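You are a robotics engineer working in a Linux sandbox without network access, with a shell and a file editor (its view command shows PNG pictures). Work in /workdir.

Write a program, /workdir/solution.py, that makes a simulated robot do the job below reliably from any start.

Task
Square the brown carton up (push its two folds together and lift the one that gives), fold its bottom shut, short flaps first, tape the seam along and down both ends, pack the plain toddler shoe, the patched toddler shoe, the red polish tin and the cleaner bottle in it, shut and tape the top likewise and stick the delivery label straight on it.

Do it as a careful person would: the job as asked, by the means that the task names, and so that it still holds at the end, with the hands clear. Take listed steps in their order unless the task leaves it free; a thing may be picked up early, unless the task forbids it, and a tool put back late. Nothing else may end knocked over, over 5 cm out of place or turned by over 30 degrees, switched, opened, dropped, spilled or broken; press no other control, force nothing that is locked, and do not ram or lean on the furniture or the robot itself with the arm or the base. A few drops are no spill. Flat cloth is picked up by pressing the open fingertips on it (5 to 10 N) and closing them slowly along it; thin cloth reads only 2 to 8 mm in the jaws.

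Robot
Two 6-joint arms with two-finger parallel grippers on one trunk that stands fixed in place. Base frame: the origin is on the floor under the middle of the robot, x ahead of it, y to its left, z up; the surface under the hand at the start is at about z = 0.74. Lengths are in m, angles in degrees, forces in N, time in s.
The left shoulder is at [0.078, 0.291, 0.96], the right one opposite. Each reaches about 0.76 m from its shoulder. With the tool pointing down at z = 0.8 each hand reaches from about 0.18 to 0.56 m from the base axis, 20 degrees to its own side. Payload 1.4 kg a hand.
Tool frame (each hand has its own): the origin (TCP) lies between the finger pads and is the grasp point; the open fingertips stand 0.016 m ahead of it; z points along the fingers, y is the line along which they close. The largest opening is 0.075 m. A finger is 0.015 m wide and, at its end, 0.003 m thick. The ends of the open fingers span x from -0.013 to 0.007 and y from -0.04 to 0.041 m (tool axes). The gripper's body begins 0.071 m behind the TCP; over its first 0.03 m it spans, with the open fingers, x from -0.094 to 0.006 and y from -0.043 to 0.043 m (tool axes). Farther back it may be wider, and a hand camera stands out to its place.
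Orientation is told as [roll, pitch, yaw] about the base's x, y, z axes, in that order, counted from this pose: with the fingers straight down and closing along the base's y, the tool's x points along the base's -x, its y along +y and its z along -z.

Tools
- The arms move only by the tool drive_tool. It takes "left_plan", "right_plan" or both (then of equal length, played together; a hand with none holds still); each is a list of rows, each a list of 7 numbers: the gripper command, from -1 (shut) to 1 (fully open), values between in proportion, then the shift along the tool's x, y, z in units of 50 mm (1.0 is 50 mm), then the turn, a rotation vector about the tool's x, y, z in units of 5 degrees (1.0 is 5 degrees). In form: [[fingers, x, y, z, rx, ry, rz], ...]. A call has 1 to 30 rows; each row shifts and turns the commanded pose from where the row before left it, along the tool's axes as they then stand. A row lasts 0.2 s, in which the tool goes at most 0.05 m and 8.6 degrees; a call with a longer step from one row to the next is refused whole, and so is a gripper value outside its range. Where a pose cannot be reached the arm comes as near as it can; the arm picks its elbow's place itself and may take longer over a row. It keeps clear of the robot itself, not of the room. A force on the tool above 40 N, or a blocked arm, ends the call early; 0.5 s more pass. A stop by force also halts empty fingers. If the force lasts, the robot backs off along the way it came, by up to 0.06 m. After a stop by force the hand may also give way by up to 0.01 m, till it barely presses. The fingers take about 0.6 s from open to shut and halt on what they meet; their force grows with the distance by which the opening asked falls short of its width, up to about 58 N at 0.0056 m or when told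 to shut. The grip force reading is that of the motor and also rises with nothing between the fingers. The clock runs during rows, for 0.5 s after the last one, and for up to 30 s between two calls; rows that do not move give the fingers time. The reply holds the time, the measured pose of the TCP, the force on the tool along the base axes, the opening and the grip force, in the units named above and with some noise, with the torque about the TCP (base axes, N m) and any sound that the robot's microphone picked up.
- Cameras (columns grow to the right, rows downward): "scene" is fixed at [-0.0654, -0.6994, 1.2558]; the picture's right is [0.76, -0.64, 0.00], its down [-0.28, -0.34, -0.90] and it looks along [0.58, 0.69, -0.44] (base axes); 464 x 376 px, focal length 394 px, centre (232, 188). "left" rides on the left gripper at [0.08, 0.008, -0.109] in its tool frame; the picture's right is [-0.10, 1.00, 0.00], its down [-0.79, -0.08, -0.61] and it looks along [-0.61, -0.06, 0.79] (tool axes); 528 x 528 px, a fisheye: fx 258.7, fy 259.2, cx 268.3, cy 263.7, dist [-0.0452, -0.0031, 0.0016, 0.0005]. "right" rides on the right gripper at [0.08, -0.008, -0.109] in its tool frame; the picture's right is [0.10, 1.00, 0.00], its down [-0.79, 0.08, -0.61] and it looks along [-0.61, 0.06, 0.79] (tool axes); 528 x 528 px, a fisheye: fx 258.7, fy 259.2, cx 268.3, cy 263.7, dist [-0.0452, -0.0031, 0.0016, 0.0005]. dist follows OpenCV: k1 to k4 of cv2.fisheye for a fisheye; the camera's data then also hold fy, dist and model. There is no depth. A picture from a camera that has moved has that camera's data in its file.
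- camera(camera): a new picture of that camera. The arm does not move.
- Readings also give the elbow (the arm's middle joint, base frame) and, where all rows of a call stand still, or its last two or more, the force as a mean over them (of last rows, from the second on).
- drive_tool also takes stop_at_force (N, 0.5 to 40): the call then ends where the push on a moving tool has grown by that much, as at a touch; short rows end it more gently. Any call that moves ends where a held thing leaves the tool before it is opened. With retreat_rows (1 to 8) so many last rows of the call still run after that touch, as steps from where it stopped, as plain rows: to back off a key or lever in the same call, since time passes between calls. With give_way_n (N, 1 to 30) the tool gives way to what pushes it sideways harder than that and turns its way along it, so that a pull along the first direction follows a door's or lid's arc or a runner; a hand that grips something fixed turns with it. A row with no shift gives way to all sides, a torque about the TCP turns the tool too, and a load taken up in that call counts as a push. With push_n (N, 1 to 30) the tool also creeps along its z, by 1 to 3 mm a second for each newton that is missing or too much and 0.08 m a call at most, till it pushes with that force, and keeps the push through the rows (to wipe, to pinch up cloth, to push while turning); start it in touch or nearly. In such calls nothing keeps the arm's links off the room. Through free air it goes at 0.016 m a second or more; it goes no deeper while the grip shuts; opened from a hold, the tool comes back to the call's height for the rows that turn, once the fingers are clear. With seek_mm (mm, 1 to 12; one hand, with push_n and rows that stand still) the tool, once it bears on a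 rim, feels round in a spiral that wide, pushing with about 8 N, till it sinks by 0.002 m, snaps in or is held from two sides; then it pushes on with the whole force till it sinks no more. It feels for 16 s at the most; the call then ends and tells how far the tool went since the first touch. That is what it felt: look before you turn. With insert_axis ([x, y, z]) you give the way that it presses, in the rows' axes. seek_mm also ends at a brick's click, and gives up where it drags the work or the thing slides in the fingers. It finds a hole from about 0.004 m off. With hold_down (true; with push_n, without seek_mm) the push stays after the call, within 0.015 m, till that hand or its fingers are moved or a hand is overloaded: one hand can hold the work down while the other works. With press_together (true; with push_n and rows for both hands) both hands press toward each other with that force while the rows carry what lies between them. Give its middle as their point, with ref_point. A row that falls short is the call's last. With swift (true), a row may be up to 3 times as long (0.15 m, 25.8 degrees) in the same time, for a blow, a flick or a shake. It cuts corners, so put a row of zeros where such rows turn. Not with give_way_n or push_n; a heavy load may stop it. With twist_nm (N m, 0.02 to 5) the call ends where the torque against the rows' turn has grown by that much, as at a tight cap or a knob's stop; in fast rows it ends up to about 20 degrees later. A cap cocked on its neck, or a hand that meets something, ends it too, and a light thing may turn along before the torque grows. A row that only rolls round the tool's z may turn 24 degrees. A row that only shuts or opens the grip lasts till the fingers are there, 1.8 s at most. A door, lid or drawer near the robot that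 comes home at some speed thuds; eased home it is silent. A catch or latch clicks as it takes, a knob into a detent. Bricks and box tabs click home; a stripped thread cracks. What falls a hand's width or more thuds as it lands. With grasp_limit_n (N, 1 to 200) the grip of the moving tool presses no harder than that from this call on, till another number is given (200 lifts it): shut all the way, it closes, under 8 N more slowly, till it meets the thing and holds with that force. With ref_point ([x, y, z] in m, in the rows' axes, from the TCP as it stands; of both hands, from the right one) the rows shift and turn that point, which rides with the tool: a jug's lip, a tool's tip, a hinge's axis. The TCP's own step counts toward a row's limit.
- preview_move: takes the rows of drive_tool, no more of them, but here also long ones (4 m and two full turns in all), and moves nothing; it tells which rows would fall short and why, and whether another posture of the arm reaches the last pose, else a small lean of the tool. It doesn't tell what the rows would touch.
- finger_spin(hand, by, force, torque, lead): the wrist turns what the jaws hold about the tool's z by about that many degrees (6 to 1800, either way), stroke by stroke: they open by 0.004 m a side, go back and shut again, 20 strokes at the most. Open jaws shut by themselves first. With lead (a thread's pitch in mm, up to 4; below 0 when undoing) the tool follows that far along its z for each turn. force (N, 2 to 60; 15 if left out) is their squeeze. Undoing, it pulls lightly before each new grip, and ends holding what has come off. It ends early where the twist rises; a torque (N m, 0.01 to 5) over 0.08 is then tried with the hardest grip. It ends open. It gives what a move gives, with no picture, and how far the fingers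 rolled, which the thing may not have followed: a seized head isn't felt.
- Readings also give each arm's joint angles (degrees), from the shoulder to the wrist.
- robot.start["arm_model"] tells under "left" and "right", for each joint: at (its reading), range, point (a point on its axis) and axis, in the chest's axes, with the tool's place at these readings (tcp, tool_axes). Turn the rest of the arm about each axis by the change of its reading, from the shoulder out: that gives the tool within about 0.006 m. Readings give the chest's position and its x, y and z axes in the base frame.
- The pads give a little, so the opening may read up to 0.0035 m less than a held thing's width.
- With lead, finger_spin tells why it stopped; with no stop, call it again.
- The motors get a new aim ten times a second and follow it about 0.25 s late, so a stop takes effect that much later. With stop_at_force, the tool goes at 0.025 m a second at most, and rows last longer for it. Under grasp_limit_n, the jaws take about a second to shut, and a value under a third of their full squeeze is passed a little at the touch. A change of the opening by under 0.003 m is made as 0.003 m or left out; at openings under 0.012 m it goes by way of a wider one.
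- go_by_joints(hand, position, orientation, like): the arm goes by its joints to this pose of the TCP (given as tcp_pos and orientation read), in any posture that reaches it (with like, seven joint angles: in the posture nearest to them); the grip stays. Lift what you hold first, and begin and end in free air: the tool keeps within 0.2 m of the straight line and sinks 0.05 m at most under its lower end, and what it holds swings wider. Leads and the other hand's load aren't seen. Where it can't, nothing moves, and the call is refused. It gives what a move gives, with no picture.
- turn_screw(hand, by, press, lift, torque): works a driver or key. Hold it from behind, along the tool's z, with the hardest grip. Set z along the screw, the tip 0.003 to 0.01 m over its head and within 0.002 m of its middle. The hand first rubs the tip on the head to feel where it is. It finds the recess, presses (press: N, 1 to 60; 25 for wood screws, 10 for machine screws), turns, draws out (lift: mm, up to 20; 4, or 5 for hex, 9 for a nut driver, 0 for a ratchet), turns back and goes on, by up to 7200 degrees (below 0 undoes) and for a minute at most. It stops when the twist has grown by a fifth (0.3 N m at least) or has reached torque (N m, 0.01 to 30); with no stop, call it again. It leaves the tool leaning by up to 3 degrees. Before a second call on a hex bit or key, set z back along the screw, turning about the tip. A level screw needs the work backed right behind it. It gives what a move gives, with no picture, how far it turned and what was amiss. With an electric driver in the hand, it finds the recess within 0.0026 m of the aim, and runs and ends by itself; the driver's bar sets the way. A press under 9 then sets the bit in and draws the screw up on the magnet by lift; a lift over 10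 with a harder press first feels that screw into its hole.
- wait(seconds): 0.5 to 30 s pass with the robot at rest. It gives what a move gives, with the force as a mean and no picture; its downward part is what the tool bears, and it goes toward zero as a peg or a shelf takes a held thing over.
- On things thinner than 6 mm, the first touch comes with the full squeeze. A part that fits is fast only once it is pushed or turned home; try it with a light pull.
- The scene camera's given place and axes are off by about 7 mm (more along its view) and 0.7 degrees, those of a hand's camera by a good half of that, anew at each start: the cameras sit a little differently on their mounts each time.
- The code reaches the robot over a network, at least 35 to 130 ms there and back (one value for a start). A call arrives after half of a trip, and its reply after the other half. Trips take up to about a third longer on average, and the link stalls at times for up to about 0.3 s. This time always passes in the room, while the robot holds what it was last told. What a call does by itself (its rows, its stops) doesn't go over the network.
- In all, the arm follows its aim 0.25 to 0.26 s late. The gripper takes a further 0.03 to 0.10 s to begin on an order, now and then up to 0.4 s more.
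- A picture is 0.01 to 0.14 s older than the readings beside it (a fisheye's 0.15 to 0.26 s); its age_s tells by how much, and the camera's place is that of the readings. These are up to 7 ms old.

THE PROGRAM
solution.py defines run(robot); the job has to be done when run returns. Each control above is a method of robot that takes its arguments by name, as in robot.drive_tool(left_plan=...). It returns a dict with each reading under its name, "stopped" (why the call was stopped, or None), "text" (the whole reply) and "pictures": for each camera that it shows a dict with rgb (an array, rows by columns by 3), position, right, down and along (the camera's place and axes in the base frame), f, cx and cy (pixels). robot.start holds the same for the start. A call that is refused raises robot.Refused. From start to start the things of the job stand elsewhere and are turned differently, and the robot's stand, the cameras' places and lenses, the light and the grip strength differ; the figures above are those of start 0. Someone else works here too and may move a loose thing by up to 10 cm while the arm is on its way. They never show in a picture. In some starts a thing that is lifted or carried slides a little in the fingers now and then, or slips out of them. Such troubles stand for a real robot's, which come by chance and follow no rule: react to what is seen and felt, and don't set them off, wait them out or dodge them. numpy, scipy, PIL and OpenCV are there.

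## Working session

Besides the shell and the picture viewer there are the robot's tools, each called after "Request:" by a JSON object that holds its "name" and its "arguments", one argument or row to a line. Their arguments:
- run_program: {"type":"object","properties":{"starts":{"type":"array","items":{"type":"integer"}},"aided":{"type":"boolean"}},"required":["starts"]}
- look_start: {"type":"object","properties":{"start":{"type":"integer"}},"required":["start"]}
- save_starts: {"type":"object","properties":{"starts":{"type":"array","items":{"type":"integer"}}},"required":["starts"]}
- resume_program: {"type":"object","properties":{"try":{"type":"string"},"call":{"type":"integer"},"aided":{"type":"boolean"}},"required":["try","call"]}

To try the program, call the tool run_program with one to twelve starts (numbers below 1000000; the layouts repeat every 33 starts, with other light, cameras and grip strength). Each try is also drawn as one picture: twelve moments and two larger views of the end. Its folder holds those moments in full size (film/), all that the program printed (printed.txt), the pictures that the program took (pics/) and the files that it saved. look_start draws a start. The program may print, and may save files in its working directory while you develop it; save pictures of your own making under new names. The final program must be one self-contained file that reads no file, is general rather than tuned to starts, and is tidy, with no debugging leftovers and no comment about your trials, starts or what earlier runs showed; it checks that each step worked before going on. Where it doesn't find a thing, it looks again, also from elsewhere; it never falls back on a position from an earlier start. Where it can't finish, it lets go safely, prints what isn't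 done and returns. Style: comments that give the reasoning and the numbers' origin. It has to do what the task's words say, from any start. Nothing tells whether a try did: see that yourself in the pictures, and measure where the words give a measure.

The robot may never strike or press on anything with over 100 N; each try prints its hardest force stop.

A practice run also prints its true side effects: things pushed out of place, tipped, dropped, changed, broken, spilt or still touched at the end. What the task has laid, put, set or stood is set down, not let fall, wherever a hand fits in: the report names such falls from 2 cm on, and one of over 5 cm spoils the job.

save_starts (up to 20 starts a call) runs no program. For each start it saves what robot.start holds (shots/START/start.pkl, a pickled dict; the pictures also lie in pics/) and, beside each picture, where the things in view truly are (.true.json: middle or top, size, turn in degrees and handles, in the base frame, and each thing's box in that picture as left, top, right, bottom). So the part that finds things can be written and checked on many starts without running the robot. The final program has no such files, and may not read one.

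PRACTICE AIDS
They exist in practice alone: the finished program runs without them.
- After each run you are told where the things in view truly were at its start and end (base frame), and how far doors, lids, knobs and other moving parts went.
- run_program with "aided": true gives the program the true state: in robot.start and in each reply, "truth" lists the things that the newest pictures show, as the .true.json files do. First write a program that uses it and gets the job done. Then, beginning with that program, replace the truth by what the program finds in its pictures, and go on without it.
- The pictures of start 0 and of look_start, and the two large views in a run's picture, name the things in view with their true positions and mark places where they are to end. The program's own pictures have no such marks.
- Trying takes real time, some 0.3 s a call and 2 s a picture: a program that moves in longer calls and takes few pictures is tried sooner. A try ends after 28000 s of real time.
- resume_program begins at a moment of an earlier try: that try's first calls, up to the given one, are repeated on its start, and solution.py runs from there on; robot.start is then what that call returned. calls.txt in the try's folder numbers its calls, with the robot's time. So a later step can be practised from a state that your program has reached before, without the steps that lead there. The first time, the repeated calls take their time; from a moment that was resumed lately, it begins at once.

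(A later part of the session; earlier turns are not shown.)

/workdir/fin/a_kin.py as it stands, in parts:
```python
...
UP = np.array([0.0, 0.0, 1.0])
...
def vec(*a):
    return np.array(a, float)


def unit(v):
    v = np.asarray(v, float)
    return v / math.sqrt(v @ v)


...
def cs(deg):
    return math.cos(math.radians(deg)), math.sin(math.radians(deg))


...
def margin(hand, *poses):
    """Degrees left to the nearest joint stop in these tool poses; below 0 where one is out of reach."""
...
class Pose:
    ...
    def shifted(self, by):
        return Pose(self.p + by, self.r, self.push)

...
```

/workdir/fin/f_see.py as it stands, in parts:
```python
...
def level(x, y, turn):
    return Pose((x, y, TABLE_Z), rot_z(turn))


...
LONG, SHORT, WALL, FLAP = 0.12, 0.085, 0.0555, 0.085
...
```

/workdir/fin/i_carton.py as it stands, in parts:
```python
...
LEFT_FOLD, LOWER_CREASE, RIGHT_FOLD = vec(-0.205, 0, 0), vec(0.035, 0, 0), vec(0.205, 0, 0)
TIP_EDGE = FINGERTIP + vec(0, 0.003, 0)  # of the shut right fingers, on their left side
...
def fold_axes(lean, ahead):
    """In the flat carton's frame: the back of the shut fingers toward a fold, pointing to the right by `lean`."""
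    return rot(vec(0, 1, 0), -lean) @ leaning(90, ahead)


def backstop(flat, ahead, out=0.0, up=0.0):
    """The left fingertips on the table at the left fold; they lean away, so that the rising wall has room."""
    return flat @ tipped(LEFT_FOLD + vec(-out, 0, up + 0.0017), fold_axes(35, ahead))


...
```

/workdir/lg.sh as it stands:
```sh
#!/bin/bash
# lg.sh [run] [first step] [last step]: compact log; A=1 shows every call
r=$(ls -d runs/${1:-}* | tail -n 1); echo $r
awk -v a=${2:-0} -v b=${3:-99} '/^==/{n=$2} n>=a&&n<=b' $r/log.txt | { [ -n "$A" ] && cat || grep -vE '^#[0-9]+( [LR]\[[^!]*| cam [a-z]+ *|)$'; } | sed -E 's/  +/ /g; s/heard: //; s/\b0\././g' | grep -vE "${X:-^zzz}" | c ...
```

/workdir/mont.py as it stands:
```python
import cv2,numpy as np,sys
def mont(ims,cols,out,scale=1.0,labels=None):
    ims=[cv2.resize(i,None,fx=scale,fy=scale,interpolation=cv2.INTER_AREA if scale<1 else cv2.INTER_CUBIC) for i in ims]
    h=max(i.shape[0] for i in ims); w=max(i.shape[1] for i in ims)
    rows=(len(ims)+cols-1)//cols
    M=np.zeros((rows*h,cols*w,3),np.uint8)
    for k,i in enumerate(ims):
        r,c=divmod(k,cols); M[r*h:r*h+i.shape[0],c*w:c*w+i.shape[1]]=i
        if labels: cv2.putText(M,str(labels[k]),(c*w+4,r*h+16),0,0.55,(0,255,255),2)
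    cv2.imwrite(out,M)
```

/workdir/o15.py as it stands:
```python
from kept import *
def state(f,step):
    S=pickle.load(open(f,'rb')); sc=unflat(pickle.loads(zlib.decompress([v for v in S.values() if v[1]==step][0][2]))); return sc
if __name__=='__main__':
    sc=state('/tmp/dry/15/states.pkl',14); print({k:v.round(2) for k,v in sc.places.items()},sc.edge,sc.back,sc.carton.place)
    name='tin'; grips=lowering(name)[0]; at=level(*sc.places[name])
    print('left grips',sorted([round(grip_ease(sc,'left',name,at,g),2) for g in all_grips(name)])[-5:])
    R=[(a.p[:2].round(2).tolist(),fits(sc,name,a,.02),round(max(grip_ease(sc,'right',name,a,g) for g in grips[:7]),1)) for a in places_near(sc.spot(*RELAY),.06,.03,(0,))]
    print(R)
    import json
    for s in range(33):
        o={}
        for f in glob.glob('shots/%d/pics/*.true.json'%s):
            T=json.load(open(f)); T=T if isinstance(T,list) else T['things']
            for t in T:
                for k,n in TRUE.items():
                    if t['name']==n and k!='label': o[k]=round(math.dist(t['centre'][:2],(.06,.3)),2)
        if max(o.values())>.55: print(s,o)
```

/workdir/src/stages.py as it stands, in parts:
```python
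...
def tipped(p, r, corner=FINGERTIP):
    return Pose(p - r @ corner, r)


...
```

Request:
{"name": "run_program", "arguments": {
  "starts": [1,2,3,4,5,6],
  "aided": true
}}

```text
start 1: the program ran to its end; ended at 1212 s after 678 calls; force stops 0; side effects: none; picture: runs/094_start1/film.png
truly, at the start (base frame, m): brown carton middle [0.38, -0.159, 0.742], turned -76.0 degrees; plain toddler shoe middle [0.426, 0.163, 0.761], turned 142.0 degrees; brown carton inside top [0.331, -0.171, 0.828], turned -76.0 degrees; patched toddler shoe middle [0.385, 0.024, 0.761], turned -91.0 degrees; red polish tin middle [0.555, 0.003, 0.752], turned -89.0 degrees; cleaner bottle middle [0.65, -0.037, 0.784], turned 3.0 degrees; delivery label middle [0.641, 0.077, 0.815], turned -86.0 degrees; brown carton front bottom flap middle [0.284, -0.183, 0.742], turned to 0.0 degrees (shut 90.0, open 0.0); brown carton left bottom flap middle [0.279, -0.147, 0.749], turned to 0.0 degrees (shut 90.0, open 0.0); brown carton back bottom flap middle [0.324, -0.347, 0.752], turned to 0.0 degrees (shut 90.0, open 0.0); brown carton left wall middle [0.371, -0.125, 0.749], turned to 2.0 degrees (shut 90.0, open 0.0); brown carton back wall middle [0.42, -0.324, 0.752], turned to 178.0 degrees (shut 90.0, open 0.0); brown carton right bottom flap middle [0.337, -0.381, 0.745], turned to -0.0 degrees (shut 90.0, open 0.0); brown carton right wall middle [0.429, -0.358, 0.745], turned to 2.0 degrees (shut 90.0, open 0.0); brown carton front top flap middle [0.476, -0.135, 0.742], turned to 0.0 degrees (shut 90.0, open 0.0); brown carton left top flap middle [0.463, -0.102, 0.749], turned to 0.0 degrees (shut 90.0, open 0.0)
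truly, at the end (base frame, m): brown carton middle [0.489, -0.057, 0.797], turned -49.0 degrees; delivery label middle [0.641, 0.077, 0.815], turned -86.0 degrees; label feeder middle [0.666, 0.079, 0.777], turned -86.0 degrees; brown carton front top flap middle [0.457, -0.086, 0.853], turned to 90.3 degrees (shut 90.0, open 0.0); brown carton left wall middle [0.341, -0.02, 0.797], turned to 92.1 degrees (shut 90.0, open 0.0); brown carton right top flap middle [0.475, -0.17, 0.847], turned to 92.5 degrees (shut 90.0, open 0.0); brown carton back top flap middle [0.387, -0.138, 0.853], turned to 90.2 degrees (shut 90.0, open 0.0); brown carton right wall middle [0.502, -0.204, 0.797], turned to 92.1 degrees (shut 90.0, open 0.0); brown carton back wall middle [0.354, -0.167, 0.797], turned to 87.9 degrees (shut 90.0, open 0.0); bundle of soles middle [0.886, 0.19, 0.752], turned 5.0 degrees
truly, parts that move: brown carton front bottom flap turns from 90 (shut) to 0 (open) degrees: 0 at the start, -1.9 to 90.3 on the way, 90.2 at the end; brown carton left bottom flap turns from 90 (shut) to 0 (open) degrees: 0 at the start, 0 to 93.5 on the way, 90 at the end; brown carton back bottom flap turns from 90 (shut) to 0 (open) degrees: 0 at the start, -10.5 to 90.4 on the way, 90.1 at the end; brown carton left wall turns from 90 (shut) to 0 (open) degrees: 2 at the start, 2 to 135 on the way, 92.1 at the end; brown carton back wall turns from 90 (shut) to 0 (open) degrees: 178 at the start, 45 to 178 on the way, 87.9 at the end; brown carton right bottom flap turns from 90 (shut) to 0 (open) degrees: -0 at the start, -0 to 148.2 on the way, 89.8 at the end; brown carton right wall turns from 90 (shut) to 0 (open) degrees: 2 at the start, 2 to 135 on the way, 92.1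 at the end; brown carton front top flap turns from 90 (shut) to 0 (open) degrees: 0 at the start, -10.5 to 90.3 on the way, 90.3 at the end
Trying to stick the label on: the label's feeder does not stay in one place

start 2: the program ran to its end; ended at 1306 s after 717 calls; force stops 0; side effects: none; picture: runs/094_start2/film.png
truly, at the start (base frame, m): plain toddler shoe middle [0.325, 0.277, 0.761], turned -1.0 degrees; brown carton inside top [0.385, 0.001, 0.828], turned -95.0 degrees; patched toddler shoe middle [0.461, 0.176, 0.761], turned 80.0 degrees; red polish tin middle [0.455, 0.342, 0.752], turned -77.0 degrees; cleaner bottle middle [0.639, 0.179, 0.784], turned -138.0 degrees; delivery label middle [0.572, 0.301, 0.815], turned -76.0 degrees; brown carton front bottom flap middle [0.336, 0.005, 0.742], turned to 0.0 degrees (shut 90.0, open 0.0); brown carton left bottom flap middle [0.343, 0.04, 0.749], turned to 0.0 degrees (shut 90.0, open 0.0); brown carton back bottom flap middle [0.32, -0.164, 0.752], turned to 0.0 degrees (shut 90.0, open 0.0); brown carton right bottom flap middle [0.32, -0.199, 0.745], turned to -0.0 degrees (shut 90.0, open 0.0); brown carton left wall middle [0.438, 0.031, 0.749], turned to 2.0 degrees (shut 90.0, open 0.0); brown carton back wall middle [0.418, -0.173, 0.752], turned to 178.0 degrees (shut 90.0, open 0.0); brown carton right wall middle [0.415, -0.208, 0.745], turned to 2.0 degrees (shut 90.0, open 0.0); label feeder middle [0.597, 0.307, 0.777], turned -76.0 degrees; brown carton left top flap middle [0.532, 0.022, 0.749], turned to 0.0 degrees (shut 90.0, open 0.0); brown carton front top flap middle [0.533, -0.014, 0.742], turned to 0.0 degrees (shut 90.0, open 0.0)
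truly, at the end (base frame, m): brown carton middle [0.492, -0.061, 0.797], turned -49.0 degrees; delivery label middle [0.391, -0.142, 0.855], turned -139.0 degrees; brown carton back top flap middle [0.39, -0.142, 0.853], turned to 90.3 degrees (shut 90.0, open 0.0); brown carton right top flap middle [0.478, -0.174, 0.847], turned to 93.5 degrees (shut 90.0, open 0.0); brown carton back wall middle [0.357, -0.17, 0.797], turned to 87.9 degrees (shut 90.0, open 0.0); brown carton right wall middle [0.505, -0.208, 0.797], turned to 92.1 degrees (shut 90.0, open 0.0); brown carton front top flap middle [0.46, -0.09, 0.853], turned to 90.2 degrees (shut 90.0, open 0.0)
truly, parts that move: brown carton front bottom flap turns from 90 (shut) to 0 (open) degrees: 0 at the start, -1.6 to 90.3 on the way, 90 at the end; brown carton left bottom flap turns from 90 (shut) to 0 (open) degrees: 0 at the start, 0 to 153.4 on the way, 89.9 at the end; brown carton back bottom flap turns from 90 (shut) to 0 (open) degrees: 0 at the start, -10.2 to 90.3 on the way, 90 at the end; brown carton right bottom flap turns from 90 (shut) to 0 (open) degrees: -0 at the start, -0 to 147.9 on the way, 89.8 at the end; brown carton left wall turns from 90 (shut) to 0 (open) degrees: 2 at the start, 2 to 135 on the way, 92.1 at the end; brown carton back wall turns from 90 (shut) to 0 (open) degrees: 178 at the start, 45 to 178 on the way, 87.9 at the end; brown carton right wall turns from 90 (shut) to 0 (open) degrees: 2 at the start, 2 to 135 on the way, 92.1 at the end; brown carton left top flap turns from 90 (shut) to 0 (open) degrees: 0 at the start, 0 to 146.3 on the way, 90 at the end

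start 3: the program ran to its end; ended at 755 s after 426 calls; force stops 0; side effects: parcel tin was dropped, not set down; red polish tin was let fall 5 cm into its place; picture: runs/094_start3/film.png
truly, at the start (base frame, m): brown carton middle [0.362, -0.032, 0.742], turned -62.0 degrees; plain toddler shoe middle [0.4, 0.362, 0.761], turned 168.0 degrees; brown carton inside top [0.318, -0.054, 0.828], turned -62.0 degrees; patched toddler shoe middle [0.335, 0.174, 0.761], turned -91.0 degrees; red polish tin middle [0.54, 0.156, 0.752], turned -107.0 degrees; cleaner bottle middle [0.636, 0.057, 0.784], turned 96.0 degrees; delivery label middle [0.498, 0.285, 0.815], turned -96.0 degrees; brown carton left bottom flap middle [0.262, -0.044, 0.749], turned to 0.0 degrees (shut 90.0, open 0.0); brown carton front bottom flap middle [0.275, -0.077, 0.742], turned to 0.0 degrees (shut 90.0, open 0.0); brown carton left wall middle [0.346, 0.0, 0.749], turned to 2.0 degrees (shut 90.0, open 0.0); brown carton left top flap middle [0.43, 0.044, 0.749], turned to 0.0 degrees (shut 90.0, open 0.0); brown carton back bottom flap middle [0.353, -0.228, 0.752], turned to 0.0 degrees (shut 90.0, open 0.0); brown carton front top flap middle [0.45, 0.014, 0.742], turned to 0.0 degrees (shut 90.0, open 0.0); brown carton back wall middle [0.441, -0.182, 0.752], turned to 178.0 degrees (shut 90.0, open 0.0); brown carton right bottom flap middle [0.373, -0.257, 0.745], turned to -0.0 degrees (shut 90.0, open 0.0); brown carton right wall middle [0.457, -0.213, 0.745], turned to 2.0 degrees (shut 90.0, open 0.0)
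truly, at the end (base frame, m): brown carton middle [0.453, -0.286, 0.797], turned -85.0 degrees; plain toddler shoe middle [0.413, -0.25, 0.768], turned 4.0 degrees; red polish tin middle [0.525, 0.115, 0.752], turned -161.0 degrees; cleaner bottle middle [0.636, 0.057, 0.784], turned 96.0 degrees; delivery label middle [0.498, 0.285, 0.815], turned -96.0 degrees; label feeder middle [0.523, 0.282, 0.777], turned -96.0 degrees; brown carton right top flap middle [0.378, -0.412, 0.892], turned to -0.0 degrees (shut 90.0, open 0.0); brown carton back top flap middle [0.281, -0.295, 0.896], turned to 1.0 degrees (shut 90.0, open 0.0); brown carton front top flap middle [0.451, -0.286, 0.896], turned to 2.8 degrees (shut 90.0, open 0.0); carton leaflet middle [0.82, -0.068, 0.873], turned -89.0 degrees; brown carton left wall middle [0.356, -0.169, 0.797], turned to 92.1 degrees (shut 90.0, open 0.0); brown carton left top flap middle [0.356, -0.169, 0.892], turned to -0.0 degrees (shut 90.0, open 0.0); brown carton left bottom flap middle [0.358, -0.212, 0.746], turned to 89.9 degrees (shut 90.0, open 0.0); brown carton right wall middle [0.377, -0.412, 0.797], turned to 92.1 degrees (shut 90.0, open 0.0); bundle of soles middle [0.836, 0.34, 0.752], turned 5.0 degrees; brown carton back wall middle [0.28, -0.295, 0.797], turned to 87.9 degrees (shut 90.0, open 0.0)
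truly, parts that move: brown carton left bottom flap turns from 90 (shut) to 0 (open) degrees: 0 at the start, 0 to 157.3 on the way, 89.9 at the end; brown carton front bottom flap turns from 90 (shut) to 0 (open) degrees: 0 at the start, -2.3 to 90.3 on the way, 90.2 at the end; brown carton left wall turns from 90 (shut) to 0 (open) degrees: 2 at the start, 2 to 135 on the way, 92.1 at the end; brown carton left top flap turns from 90 (shut) to 0 (open) degrees: 0 at the start, 0 to 0 on the way, -0 at the end; brown carton back bottom flap turns from 90 (shut) to 0 (open) degrees: 0 at the start, -10.4 to 90.3 on the way, 90.2 at the end; brown carton front top flap turns from 90 (shut) to 0 (open) degrees: 0 at the start, -10.1 to 7.5 on the way, 2.8 at the end; brown carton back wall turns from 90 (shut) to 0 (open) degrees: 178 at the start, 45 to 178 on the way, 87.9 at the end; brown carton right bottom flap turns from 90 (shut) to 0 (open) degrees: -0 at the start, -0 to 144.7 on the way, 90 at the end
Trying to pack the tin: a move was stopped: stopped in row 5 (left hand): the held thing left the tool; the commanded pose is now the measured one

start 4: the program ran to its end; ended at 643 s after 365 calls; force stops 0; side effects: none; picture: runs/094_start4/film.png
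truly, at the start (base frame, m): plain toddler shoe middle [0.284, 0.267, 0.761], turned -91.0 degrees; brown carton inside top [0.377, -0.007, 0.828], turned -112.0 degrees; patched toddler shoe middle [0.301, 0.184, 0.761], turned -95.0 degrees; red polish tin middle [0.274, 0.373, 0.752], turned -22.0 degrees; cleaner bottle middle [0.575, 0.107, 0.784], turned 23.0 degrees; delivery label middle [0.451, 0.276, 0.815], turned -104.0 degrees; brown carton front bottom flap middle [0.331, 0.011, 0.742], turned to 0.0 degrees (shut 90.0, open 0.0); brown carton back bottom flap middle [0.269, -0.147, 0.752], turned to 0.0 degrees (shut 90.0, open 0.0); brown carton left bottom flap middle [0.348, 0.042, 0.749], turned to 0.0 degrees (shut 90.0, open 0.0); label feeder middle [0.477, 0.27, 0.777], turned -104.0 degrees; brown carton right bottom flap middle [0.259, -0.181, 0.745], turned to -0.0 degrees (shut 90.0, open 0.0); brown carton back wall middle [0.361, -0.183, 0.752], turned to 178.0 degrees (shut 90.0, open 0.0); brown carton left wall middle [0.436, 0.007, 0.749], turned to 2.0 degrees (shut 90.0, open 0.0); brown carton right wall middle [0.348, -0.216, 0.745], turned to 2.0 degrees (shut 90.0, open 0.0); brown carton front top flap middle [0.515, -0.062, 0.742], turned to 0.0 degrees (shut 90.0, open 0.0); brown carton left top flap middle [0.525, -0.028, 0.749], turned to 0.0 degrees (shut 90.0, open 0.0)
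truly, at the end (base frame, m): brown carton middle [0.455, -0.282, 0.797], turned -83.0 degrees; plain toddler shoe middle [0.267, 0.264, 0.761], turned -88.0 degrees; patched toddler shoe middle [0.301, 0.184, 0.761], turned -95.0 degrees; red polish tin middle [0.274, 0.373, 0.752], turned -22.0 degrees; cleaner bottle middle [0.575, 0.158, 0.784], turned 7.0 degrees; delivery label middle [0.451, 0.276, 0.815], turned -104.0 degrees; label feeder middle [0.477, 0.27, 0.777], turned -104.0 degrees; brown carton right top flap middle [0.382, -0.41, 0.892], turned to -0.0 degrees (shut 90.0, open 0.0); brown carton back top flap middle [0.283, -0.296, 0.896], turned to 1.1 degrees (shut 90.0, open 0.0); brown carton front top flap middle [0.456, -0.282, 0.896], turned to -1.4 degrees (shut 90.0, open 0.0); brown carton left top flap middle [0.354, -0.168, 0.892], turned to 0.0 degrees (shut 90.0, open 0.0); brown carton right wall middle [0.382, -0.41, 0.797], turned to 92.1 degrees (shut 90.0, open 0.0); brown carton back wall middle [0.282, -0.296, 0.797], turned to 87.9 degrees (shut 90.0, open 0.0); brown carton left wall middle [0.354, -0.168, 0.797], turned to 92.1 degrees (shut 90.0, open 0.0); brown carton right bottom flap middle [0.379, -0.367, 0.746], turned to 90.0 degrees (shut 90.0, open 0.0); brown carton back bottom flap middle [0.325, -0.291, 0.742], turned to 90.2 degrees (shut 90.0, open 0.0)
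truly, parts that move: brown carton front bottom flap turns from 90 (shut) to 0 (open) degrees: 0 at the start, -2.1 to 90.3 on the way, 90.2 at the end; brown carton back bottom flap turns from 90 (shut) to 0 (open) degrees: 0 at the start, -9.7 to 90.3 on the way, 90.2 at the end; brown carton left bottom flap turns from 90 (shut) to 0 (open) degrees: 0 at the start, 0 to 143.6 on the way, 90.9 at the end; brown carton right bottom flap turns from 90 (shut) to 0 (open) degrees: -0 at the start, -0 to 145.3 on the way, 90 at the end; brown carton back wall turns from 90 (shut) to 0 (open) degrees: 178 at the start, 45 to 178 on the way, 87.9 at the end; brown carton left wall turns from 90 (shut) to 0 (open) degrees: 2 at the start, 2 to 135 on the way, 92.1 at the end; brown carton right wall turns from 90 (shut) to 0 (open) degrees: 2 at the start, 2 to 135 on the way, 92.1 at the end; brown carton front top flap turns from 90 (shut) to 0 (open) degrees: 0 at the start, -10.3 to 6.9 on the way, -1.4 at the end
Trying to pack the plain shoe: a move was stopped: stopped in row 4 (left hand): the held thing left the tool; the commanded pose is now the measured one

start 5: the program ran to its end; ended at 1315 s after 719 calls; force stops 0; side effects: none; picture: runs/094_start5/film.png
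truly, at the start (base frame, m): brown carton middle [0.316, -0.095, 0.742], turned -75.0 degrees; plain toddler shoe middle [0.241, 0.279, 0.761], turned 169.0 degrees; brown carton inside top [0.268, -0.108, 0.828], turned -75.0 degrees; patched toddler shoe middle [0.339, 0.152, 0.761], turned -87.0 degrees; red polish tin middle [0.491, 0.035, 0.752], turned 109.0 degrees; cleaner bottle middle [0.351, 0.262, 0.784], turned -148.0 degrees; delivery label middle [0.508, 0.217, 0.815], turned -92.0 degrees; brown carton left wall middle [0.307, -0.061, 0.749], turned to 2.0 degrees (shut 90.0, open 0.0); brown carton left bottom flap middle [0.215, -0.086, 0.749], turned to 0.0 degrees (shut 90.0, open 0.0); brown carton front bottom flap middle [0.221, -0.121, 0.742], turned to 0.0 degrees (shut 90.0, open 0.0); brown carton left top flap middle [0.399, -0.036, 0.749], turned to 0.0 degrees (shut 90.0, open 0.0); brown carton front top flap middle [0.412, -0.069, 0.742], turned to 0.0 degrees (shut 90.0, open 0.0); brown carton back wall middle [0.361, -0.259, 0.752], turned to 178.0 degrees (shut 90.0, open 0.0); brown carton back bottom flap middle [0.266, -0.285, 0.752], turned to 0.0 degrees (shut 90.0, open 0.0); brown carton back top flap middle [0.456, -0.233, 0.752], turned to 0.0 degrees (shut 90.0, open 0.0); label feeder middle [0.534, 0.216, 0.777], turned -92.0 degrees
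truly, at the end (base frame, m): brown carton middle [0.505, -0.058, 0.797], turned -49.0 degrees; delivery label middle [0.401, -0.138, 0.855], turned -140.0 degrees; brown carton back top flap middle [0.402, -0.138, 0.853], turned to 90.2 degrees (shut 90.0, open 0.0); brown carton right top flap middle [0.489, -0.171, 0.848], turned to 91.8 degrees (shut 90.0, open 0.0); brown carton back wall middle [0.369, -0.166, 0.797], turned to 87.9 degrees (shut 90.0, open 0.0); brown carton front top flap middle [0.472, -0.086, 0.853], turned to 90.2 degrees (shut 90.0, open 0.0); brown carton right wall middle [0.516, -0.205, 0.797], turned to 92.1 degrees (shut 90.0, open 0.0); brown carton left top flap middle [0.384, -0.054, 0.849], turned to 90.0 degrees (shut 90.0, open 0.0); label feeder middle [0.534, 0.216, 0.777], turned -92.0 degrees; red tape gun middle [0.442, -0.505, 0.769], turned -2.0 degrees
truly, parts that move: brown carton left wall turns from 90 (shut) to 0 (open) degrees: 2 at the start, 2 to 135 on the way, 92.1 at the end; brown carton left bottom flap turns from 90 (shut) to 0 (open) degrees: 0 at the start, 0 to 153.2 on the way, 89.8 at the end; brown carton front bottom flap turns from 90 (shut) to 0 (open) degrees: 0 at the start, -2.4 to 90.3 on the way, 90 at the end; brown carton left top flap turns from 90 (shut) to 0 (open) degrees: 0 at the start, 0 to 143.6 on the way, 90 at the end; brown carton front top flap turns from 90 (shut) to 0 (open) degrees: 0 at the start, -10.3 to 90.3 on the way, 90.2 at the end; brown carton back wall turns from 90 (shut) to 0 (open) degrees: 178 at the start, 45 to 178 on the way, 87.9 at the end; brown carton back bottom flap turns from 90 (shut) to 0 (open) degrees: 0 at the start, -10.1 to 90.3 on the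 way, 90 at the end; brown carton back top flap turns from 90 (shut) to 0 (open) degrees: 0 at the start, -1.6 to 90.3 on the way, 90.2 at the end

start 6: the program ran to its end; ended at 191 s after 121 calls; force stops 0; side effects: none; picture: runs/094_start6/film.png
truly, at the start (base frame, m): plain toddler shoe middle [0.451, 0.235, 0.761], turned 72.0 degrees; brown carton inside top [0.457, -0.183, 0.828], turned -72.0 degrees; patched toddler shoe middle [0.362, 0.033, 0.761], turned -75.0 degrees; red polish tin middle [0.523, 0.02, 0.752], turned -91.0 degrees; cleaner bottle middle [0.708, -0.068, 0.784], turned 15.0 degrees; delivery label middle [0.665, 0.073, 0.815], turned -100.0 degrees; brown carton left bottom flap middle [0.403, -0.164, 0.749], turned to 0.0 degrees (shut 90.0, open 0.0); brown carton front bottom flap middle [0.41, -0.198, 0.742], turned to 0.0 degrees (shut 90.0, open 0.0); brown carton left wall middle [0.493, -0.135, 0.749], turned to 2.0 degrees (shut 90.0, open 0.0); brown carton back bottom flap middle [0.461, -0.36, 0.752], turned to 0.0 degrees (shut 90.0, open 0.0); brown carton right bottom flap middle [0.476, -0.392, 0.745], turned to -0.0 degrees (shut 90.0, open 0.0); brown carton left top flap middle [0.584, -0.106, 0.749], turned to 0.0 degrees (shut 90.0, open 0.0); brown carton back wall middle [0.555, -0.33, 0.752], turned to 178.0 degrees (shut 90.0, open 0.0); brown carton front top flap middle [0.598, -0.138, 0.742], turned to 0.0 degrees (shut 90.0, open 0.0)
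truly, at the end (base frame, m): brown carton middle [0.434, -0.202, 0.742], turned -89.0 degrees; plain toddler shoe middle [0.451, 0.235, 0.761], turned 72.0 degrees; brown carton inside top [0.385, -0.203, 0.828], turned -89.0 degrees; patched toddler shoe middle [0.361, 0.104, 0.761], turned -78.0 degrees; red polish tin middle [0.523, 0.02, 0.752], turned -91.0 degrees; cleaner bottle middle [0.708, -0.068, 0.784], turned 15.0 degrees; delivery label middle [0.665, 0.073, 0.815], turned -100.0 degrees; brown carton back bottom flap middle [0.338, -0.374, 0.752], turned to 0.0 degrees (shut 90.0, open 0.0); brown carton front bottom flap middle [0.336, -0.204, 0.742], turned to 0.0 degrees (shut 90.0, open 0.0); brown carton left bottom flap middle [0.339, -0.169, 0.749], turned to 0.0 degrees (shut 90.0, open 0.0); brown carton right bottom flap middle [0.343, -0.409, 0.745], turned to -0.0 degrees (shut 90.0, open 0.0); brown carton back wall middle [0.437, -0.372, 0.752], turned to 178.0 degrees (shut 90.0, open 0.0); brown carton left wall middle [0.434, -0.167, 0.749], turned to 2.0 degrees (shut 90.0, open 0.0); brown carton right wall middle [0.438, -0.407, 0.745], turned to 2.0 degrees (shut 90.0, open 0.0); brown carton back top flap middle [0.536, -0.37, 0.752], turned to 0.0 degrees (shut 90.0, open 0.0); brown carton front top flap middle [0.533, -0.2, 0.742], turned to 0.0 degrees (shut 90.0, open 0.0)
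truly, parts that move: brown carton left bottom flap turns from 90 (shut) to 0 (open) degrees: 0 at the start, 0 to 0 on the way, 0 at the end; brown carton front bottom flap turns from 90 (shut) to 0 (open) degrees: 0 at the start, 0 to 0 on the way, 0 at the end; brown carton left wall turns from 90 (shut) to 0 (open) degrees: 2 at the start, 2 to 2 on the way, 2 at the end; brown carton back bottom flap turns from 90 (shut) to 0 (open) degrees: 0 at the start, 0 to 0 on the way, 0 at the end; brown carton right bottom flap turns from 90 (shut) to 0 (open) degrees: -0 at the start, -0 to -0 on the way, -0 at the end; brown carton left top flap turns from 90 (shut) to 0 (open) degrees: 0 at the start, 0 to 0 on the way, 0 at the end; brown carton back wall turns from 90 (shut) to 0 (open) degrees: 178 at the start, 178 to 178 on the way, 178 at the end; brown carton front top flap turns from 90 (shut) to 0 (open) degrees: 0 at the start, 0 to 0 on the way, 0 at the end
Trying to square the carton up: the right hand cannot reach [ 0.443 -0.515  0.808]
```

```bash
cd /workdir && ./lg.sh 094_start1 21 21 | tail -22; A=1 ./lg.sh 094_start3 14 14 | tail -22;  A=1 ./lg.sh 094_start4 12 12 | tail -22; ./lg.sh 094_start6 2 4 | tail -22
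```

```text
runs/094_start1
== 21 stick the label on call 648 t1160 cpu39
#651 cam right batf=90 frtf=90 letf=90 lew=92 ritf=92
#654 cam right batf=90 frtf=90 ritf=92
 carton .426 -.112 130 shear 0 q0.99
#658 cam left batf=90 frtf=90 letf=90 lew=92 ritf=92
 search label .645 .075 3 off 4 -2 -1 q0.95
 best reach the label (22, -45, 1) 1
#663 cam left batf=90 frtf=90 lew=92 ritf=92
 search label .623 .082 -1 off -18 5 -5 q1.11
 best reach the label (22, -30, -1) 1
#667 cam left batf=90 frtf=90 ritf=92
 search label .635 .073 3 off -6 -4 -1 q0.94
 best reach the label (22, -45, 1) 1
#671 cam left batf=90 frtf=90 lew=92 ritf=92
 search label .613 .086 -2 off -28 9 -6 q1.08
 best reach the label (22, -30, -1) 1
 search label .634 .076 4 off -7 -1 -0 q0.94
TROUBLE the label's feeder does not stay in one place | stick_label
== 14 pack the tin call 407 t728 cpu33
#408 R[364,-356,1174] F[1,0,-2] o20 e[3,1,0]
#409 L[521,155,838] F[-9,3,0] o22 e[0,1,3]
#411 cam left lew=92
 search tin .543 .163 0 off 3 7 0 q0.32
#412 L[438,177,895] F[4,-1,0] o22 e[-2,0,-1]
#414 cam left lebf=90 lew=92
 search tin .543 .162 0 off 3 6 0 q0.55
 best carry the tin 1
#415 L[437,178,894] F[4,0,-1] o75 e[-2,1,-1]
#416 L[524,127,807] F[-4,3,0] o75 e[-2,-2,0]
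#417 L[525,128,807] F[-4,3,1] o75 e[-2,-3,0]
#419 cam left 
 search tin .543 .168 0 off 3 12 0 q0.85
#420 L[538,155,754] F[-5,1,3] o75 e[-1,-2,2]
#421 L[539,155,754] F[-2,0,2] o57 e[0,-2,2]
#422 L[538,157,795] F[0,0,-3] o57 e[-1,-1,-2]
#423 L[542,106,845] F[-3,2,0] o30 e[130,169,45] !stopped in row 5 (left hand): the held thing left the tool; the commanded pose is now the measured one
TROUBLE a move was stopped: stopped in row 5 (left hand): the held thing left the tool; the commanded pose is now the measured one | _play < move < travel < set_down < carry < pack
#424 cam scene 
#425 cam left 
#426 cam right 
runs/094_start4
== 12 pack the plain shoe call 350 t626 cpu33
#351 R[365,-354,1174] F[-2,0,-4] o40 e[2,1,-2]
#352 L[279,262,857] F[1,0,2] o75 e[0,1,0]
#354 cam left lew=92 ribf=90
 search plain shoe .288 .266 -1 off 4 -1 -0 q0.52
 best carry the plain shoe .3
#355 L[278,261,857] F[0,0,1] o29 e[-1,0,0]
#356 L[238,258,835] F[2,0,0] o29 e[0,-1,-1]
#357 L[238,259,835] F[2,-1,-1] o29 e[0,0,-2]
#359 cam left 
 search plain shoe .289 .267 -1 off 5 -0 0 q0.59
#360 L[238,253,776] F[1,1,1] o29 e[-2,1,-1]
#361 L[238,252,776] F[2,0,6] o3 e[-1,0,-1]
#362 L[238,252,820] F[3,0,0] o0 e[-2,0,-1] !stopped in row 4 (left hand): the held thing left the tool; the commanded pose is now the measured one
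TROUBLE a move was stopped: stopped in row 4 (left hand): the held thing left the tool; the commanded pose is now the measured one | _play < move < take < carry < pack
#363 cam scene babf=90 lew=92
#364 cam left 
#365 cam right babf=90 lew=92 ribf=90
runs/094_start6
== 2 put the goods aside call 74 t113 cpu18
 best reach the left fold 0 1
 best reach the left fold 0 1
 search patched shoe .365 .036 13 off 3 3 -2 q0.50
 best carry the patched shoe 1
 search patched shoe .366 .039 14 off 4 6 -1 q0.52
== 3 slide the flat carton into reach call 92 t140 cpu19
 search carton .534 -.246 -72 off 4 3 0 q1.01
 best reach the flat carton 25 1
 best reach the flat carton 25 1
 search carton .454 -.280 -86 off 5 4 1 q0.97
 best reach the flat carton 25 1
 best reach the flat carton 25 1
 search carton .439 -.283 -88 off 4 4 1 q0.94
== 4 square the carton up call 117 t189 cpu20
 best reach the left fold 0 1
TROUBLE the right hand cannot reach [ .443 -.515 .808] | travel < approach < square_up
```

```bash
cd /workdir && python3 - <<'E'
import glob,cv2
from mont import *
fs=sorted(glob.glob('runs/094_start3/pics/*left.png'))[-3:]+sorted(glob.glob('runs/094_start4/pics/*left.png'))[-3:]
print(fs)
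mont([cv2.imread(f) for f in fs],3,'v/m1.png',0.9,[f[5:-4] for f in fs])
E
./lg.sh 094_start4 2 2; cat runs/094_start3/calls.txt | tail -12 | cut -c1-200
```

```text
['runs/094_start3/pics/456_left.png', 'runs/094_start3/pics/461_left.png', 'runs/094_start3/pics/467_left.png', 'runs/094_start4/pics/393_left.png', 'runs/094_start4/pics/398_left.png', 'runs/094_start4/pics/403_left.png']
runs/094_start4
== 2 put the goods aside call 74 t117 cpu19
 best reach the left fold 0 1
 best reach the left fold 0 1
 search bottle .578 .109 0 off 3 2 0 q0.81
 best carry the bottle 1
 search bottle .579 .108 0 off 4 1 0 q0.88
415 740.4 s drive_tool
416 743.2 s drive_tool
417 744.0 s drive_tool
418 745.0 s wait
419 745.1 s camera
420 747.4 s drive_tool
421 750.5 s drive_tool
422 751.9 s drive_tool
423 754.7 s drive_tool
424 754.8 s camera
425 754.9 s camera
426 755.0 s camera
```

View /workdir/v/m1.png

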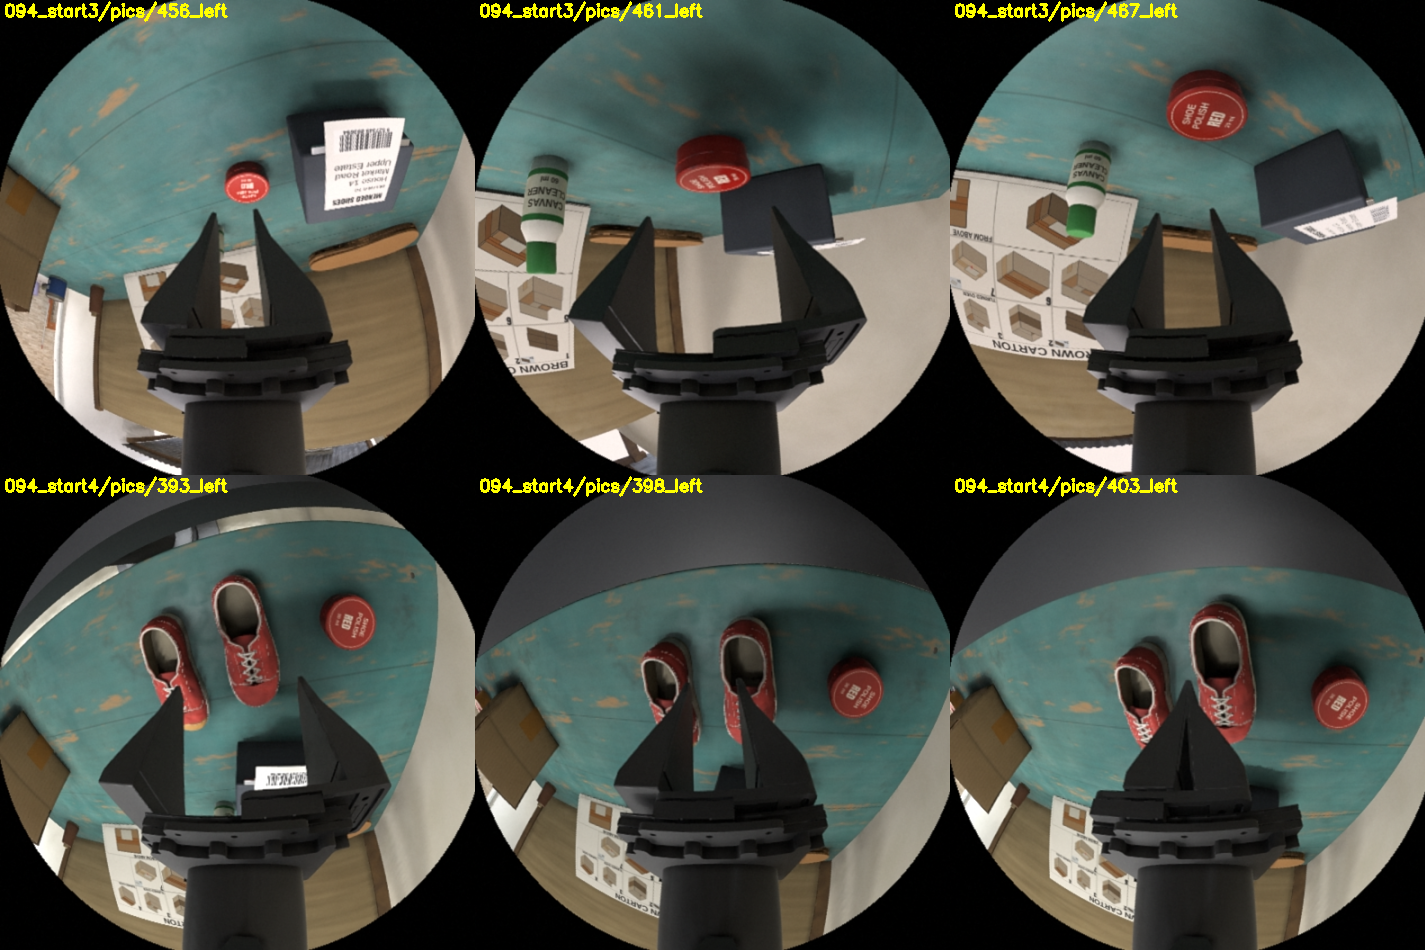

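```bash
cd /workdir && cat > o18.py <<'E'
from o15 import *
def paths(flat,ahead):
    found=.008*UP
    def fold(angle):
        place = LOWER_CREASE + 2 * SHORT * vec(cs(angle)[0], 0, cs(angle)[1]); return place + found, unit(place - LEFT_FOLD)
    def on_edge(angle, push=0.0, out=0.0):
        place, line = fold(angle); r = fold_axes(np.interp(angle, (50, 75), (-25, -10)), ahead)
        return (flat @ tipped(place + out * line, r, TIP_EDGE))
    def on_corner(angle, push=0.0, out=0.0):
        place, line = fold(angle)
        slope = max(math.degrees(math.asin(line[2])), np.interp(angle, (60, 92, 115, 135), (0, 63, 63, 55)))
        r = fold_axes(slope - 12, np.interp(angle, (20, 80), (ahead, 18))); away = vec(cs(slope)[0], 0, cs(slope)[1])
        return (flat @ tipped(place + (0.011 + out) * away + 0.02 * r[:, 2], r))
    b=flat @ tipped(RIGHT_FOLD + vec(0.02, 0, 0.0133), fold_axes(-25, ahead))
    return [b.shifted(.04*UP),b.shifted(.02*UP),b]+[on_edge(a) for a in (2,25,55,72)]+[on_edge(50,0,.01),on_edge(35,0,.03),on_edge(20,0,.035),on_corner(11,0,.025)]+[on_corner(a) for a in (35,60,92,115,139)]+[on_corner(88,0,.04)]
for x,y,t in ((.43,-.285,-90),(.439,-.283,-88),(.445,-.285,-86),(.42,-.285,-90),(.41,-.285,-90),(.40,-.285,-90),(.43,-.27,-90),(.43,-.285,-95)):
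    f=level(x,y,t)
    for ah in (0,8): print(x,y,t,ah,[round(margin('right',p)) for p in paths(f,ah)], 'L',[round(margin('left',*[backstop(f,k,.014,u) for u in (0,.06)])) for k in (0,10)])
E
python3 o18.py; grep -n "def margin" -A12 fin/a_kin.py
```

```text
0.43 -0.285 -90 0 [1, 5, 8, 13, 6, 5, 11, 0, -5, -5, 22, 32, 38, 35, 27, 28, 40] L [28, 35]
0.43 -0.285 -90 8 [17, 20, 20, 23, 19, 17, 23, 13, 10, 12, 29, 36, 40, 35, 27, 28, 40] L [28, 35]
0.439 -0.283 -88 0 [-90, -90, -2, 7, 0, 2, 9, -4, -90, -90, 19, 30, 37, 35, 30, 30, 40] L [29, 36]
0.439 -0.283 -88 8 [12, 15, 16, 20, 15, 15, 21, 10, 6, 7, 26, 34, 38, 35, 30, 30, 40] L [29, 36]
0.445 -0.285 -86 0 [-90, -90, -90, -90, -90, -3, 6, -12, -90, -90, 14, 27, 35, 36, 34, 34, 39] L [30, 37]
0.445 -0.285 -86 8 [5, 9, 10, 15, 11, 11, 19, 6, -1, -3, 22, 32, 37, 36, 34, 34, 39] L [30, 37]
0.42 -0.285 -90 0 [5, 8, 11, 15, 8, 7, 12, 2, -2, -1, 25, 34, 40, 35, 28, 29, 42] L [29, 37]
0.42 -0.285 -90 8 [18, 21, 22, 25, 20, 19, 24, 14, 12, 14, 30, 38, 41, 35, 28, 29, 42] L [29, 37]
0.41 -0.285 -90 0 [7, 10, 13, 17, 10, 8, 14, 4, 1, 2, 27, 35, 41, 35, 28, 29, 42] L [31, 38]
0.41 -0.285 -90 8 [20, 23, 24, 27, 22, 19, 24, 15, 13, 16, 32, 39, 43, 35, 28, 29, 42] L [31, 38]
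0.4 -0.285 -90 0 [9, 13, 15, 19, 12, 10, 15, 6, 3, 5, 28, 37, 43, 35, 28, 29, 42] L [33, 39]
0.4 -0.285 -90 8 [21, 24, 26, 29, 23, 20, 25, 16, 14, 17, 34, 40, 44, 35, 28, 29, 42] L [33, 39]
0.43 -0.27 -90 0 [6, 9, 12, 16, 9, 7, 12, 3, -1, 1, 24, 33, 39, 35, 24, 25, 39] L [29, 36]
0.43 -0.27 -90 8 [20, 22, 23, 26, 22, 19, 24, 16, 13, 16, 30, 37, 40, 35, 24, 25, 39] L [29, 36]
0.43 -0.285 -95 0 [11, 14, 17, 20, 13, 10, 14, 6, 4, 6, 27, 34, 39, 33, 19, 21, 36] L [20, 30]
0.43 -0.285 -95 8 [24, 26, 26, 28, 25, 22, 25, 18, 16, 19, 33, 38, 41, 33, 19, 21, 36] L [20, 30]
132:def margin(hand, *poses):
133-    """Degrees left to the nearest joint stop in these tool poses; below 0 where one is out of reach."""
134-    least = 90.0
135-    for pose in poses:
136-        q = joints_for(hand, pose)
137-        if q is None:
138-            return -90.0
139-        least = min(least, np.min(q - JOINT_LO), np.min(JOINT_HI - q), (q[2] - 20) / 2)  # the elbow is straight at 14
140-    return float(least)
141-
142-
143-class Trouble(Exception):
144-    """A step did not work out."""
```

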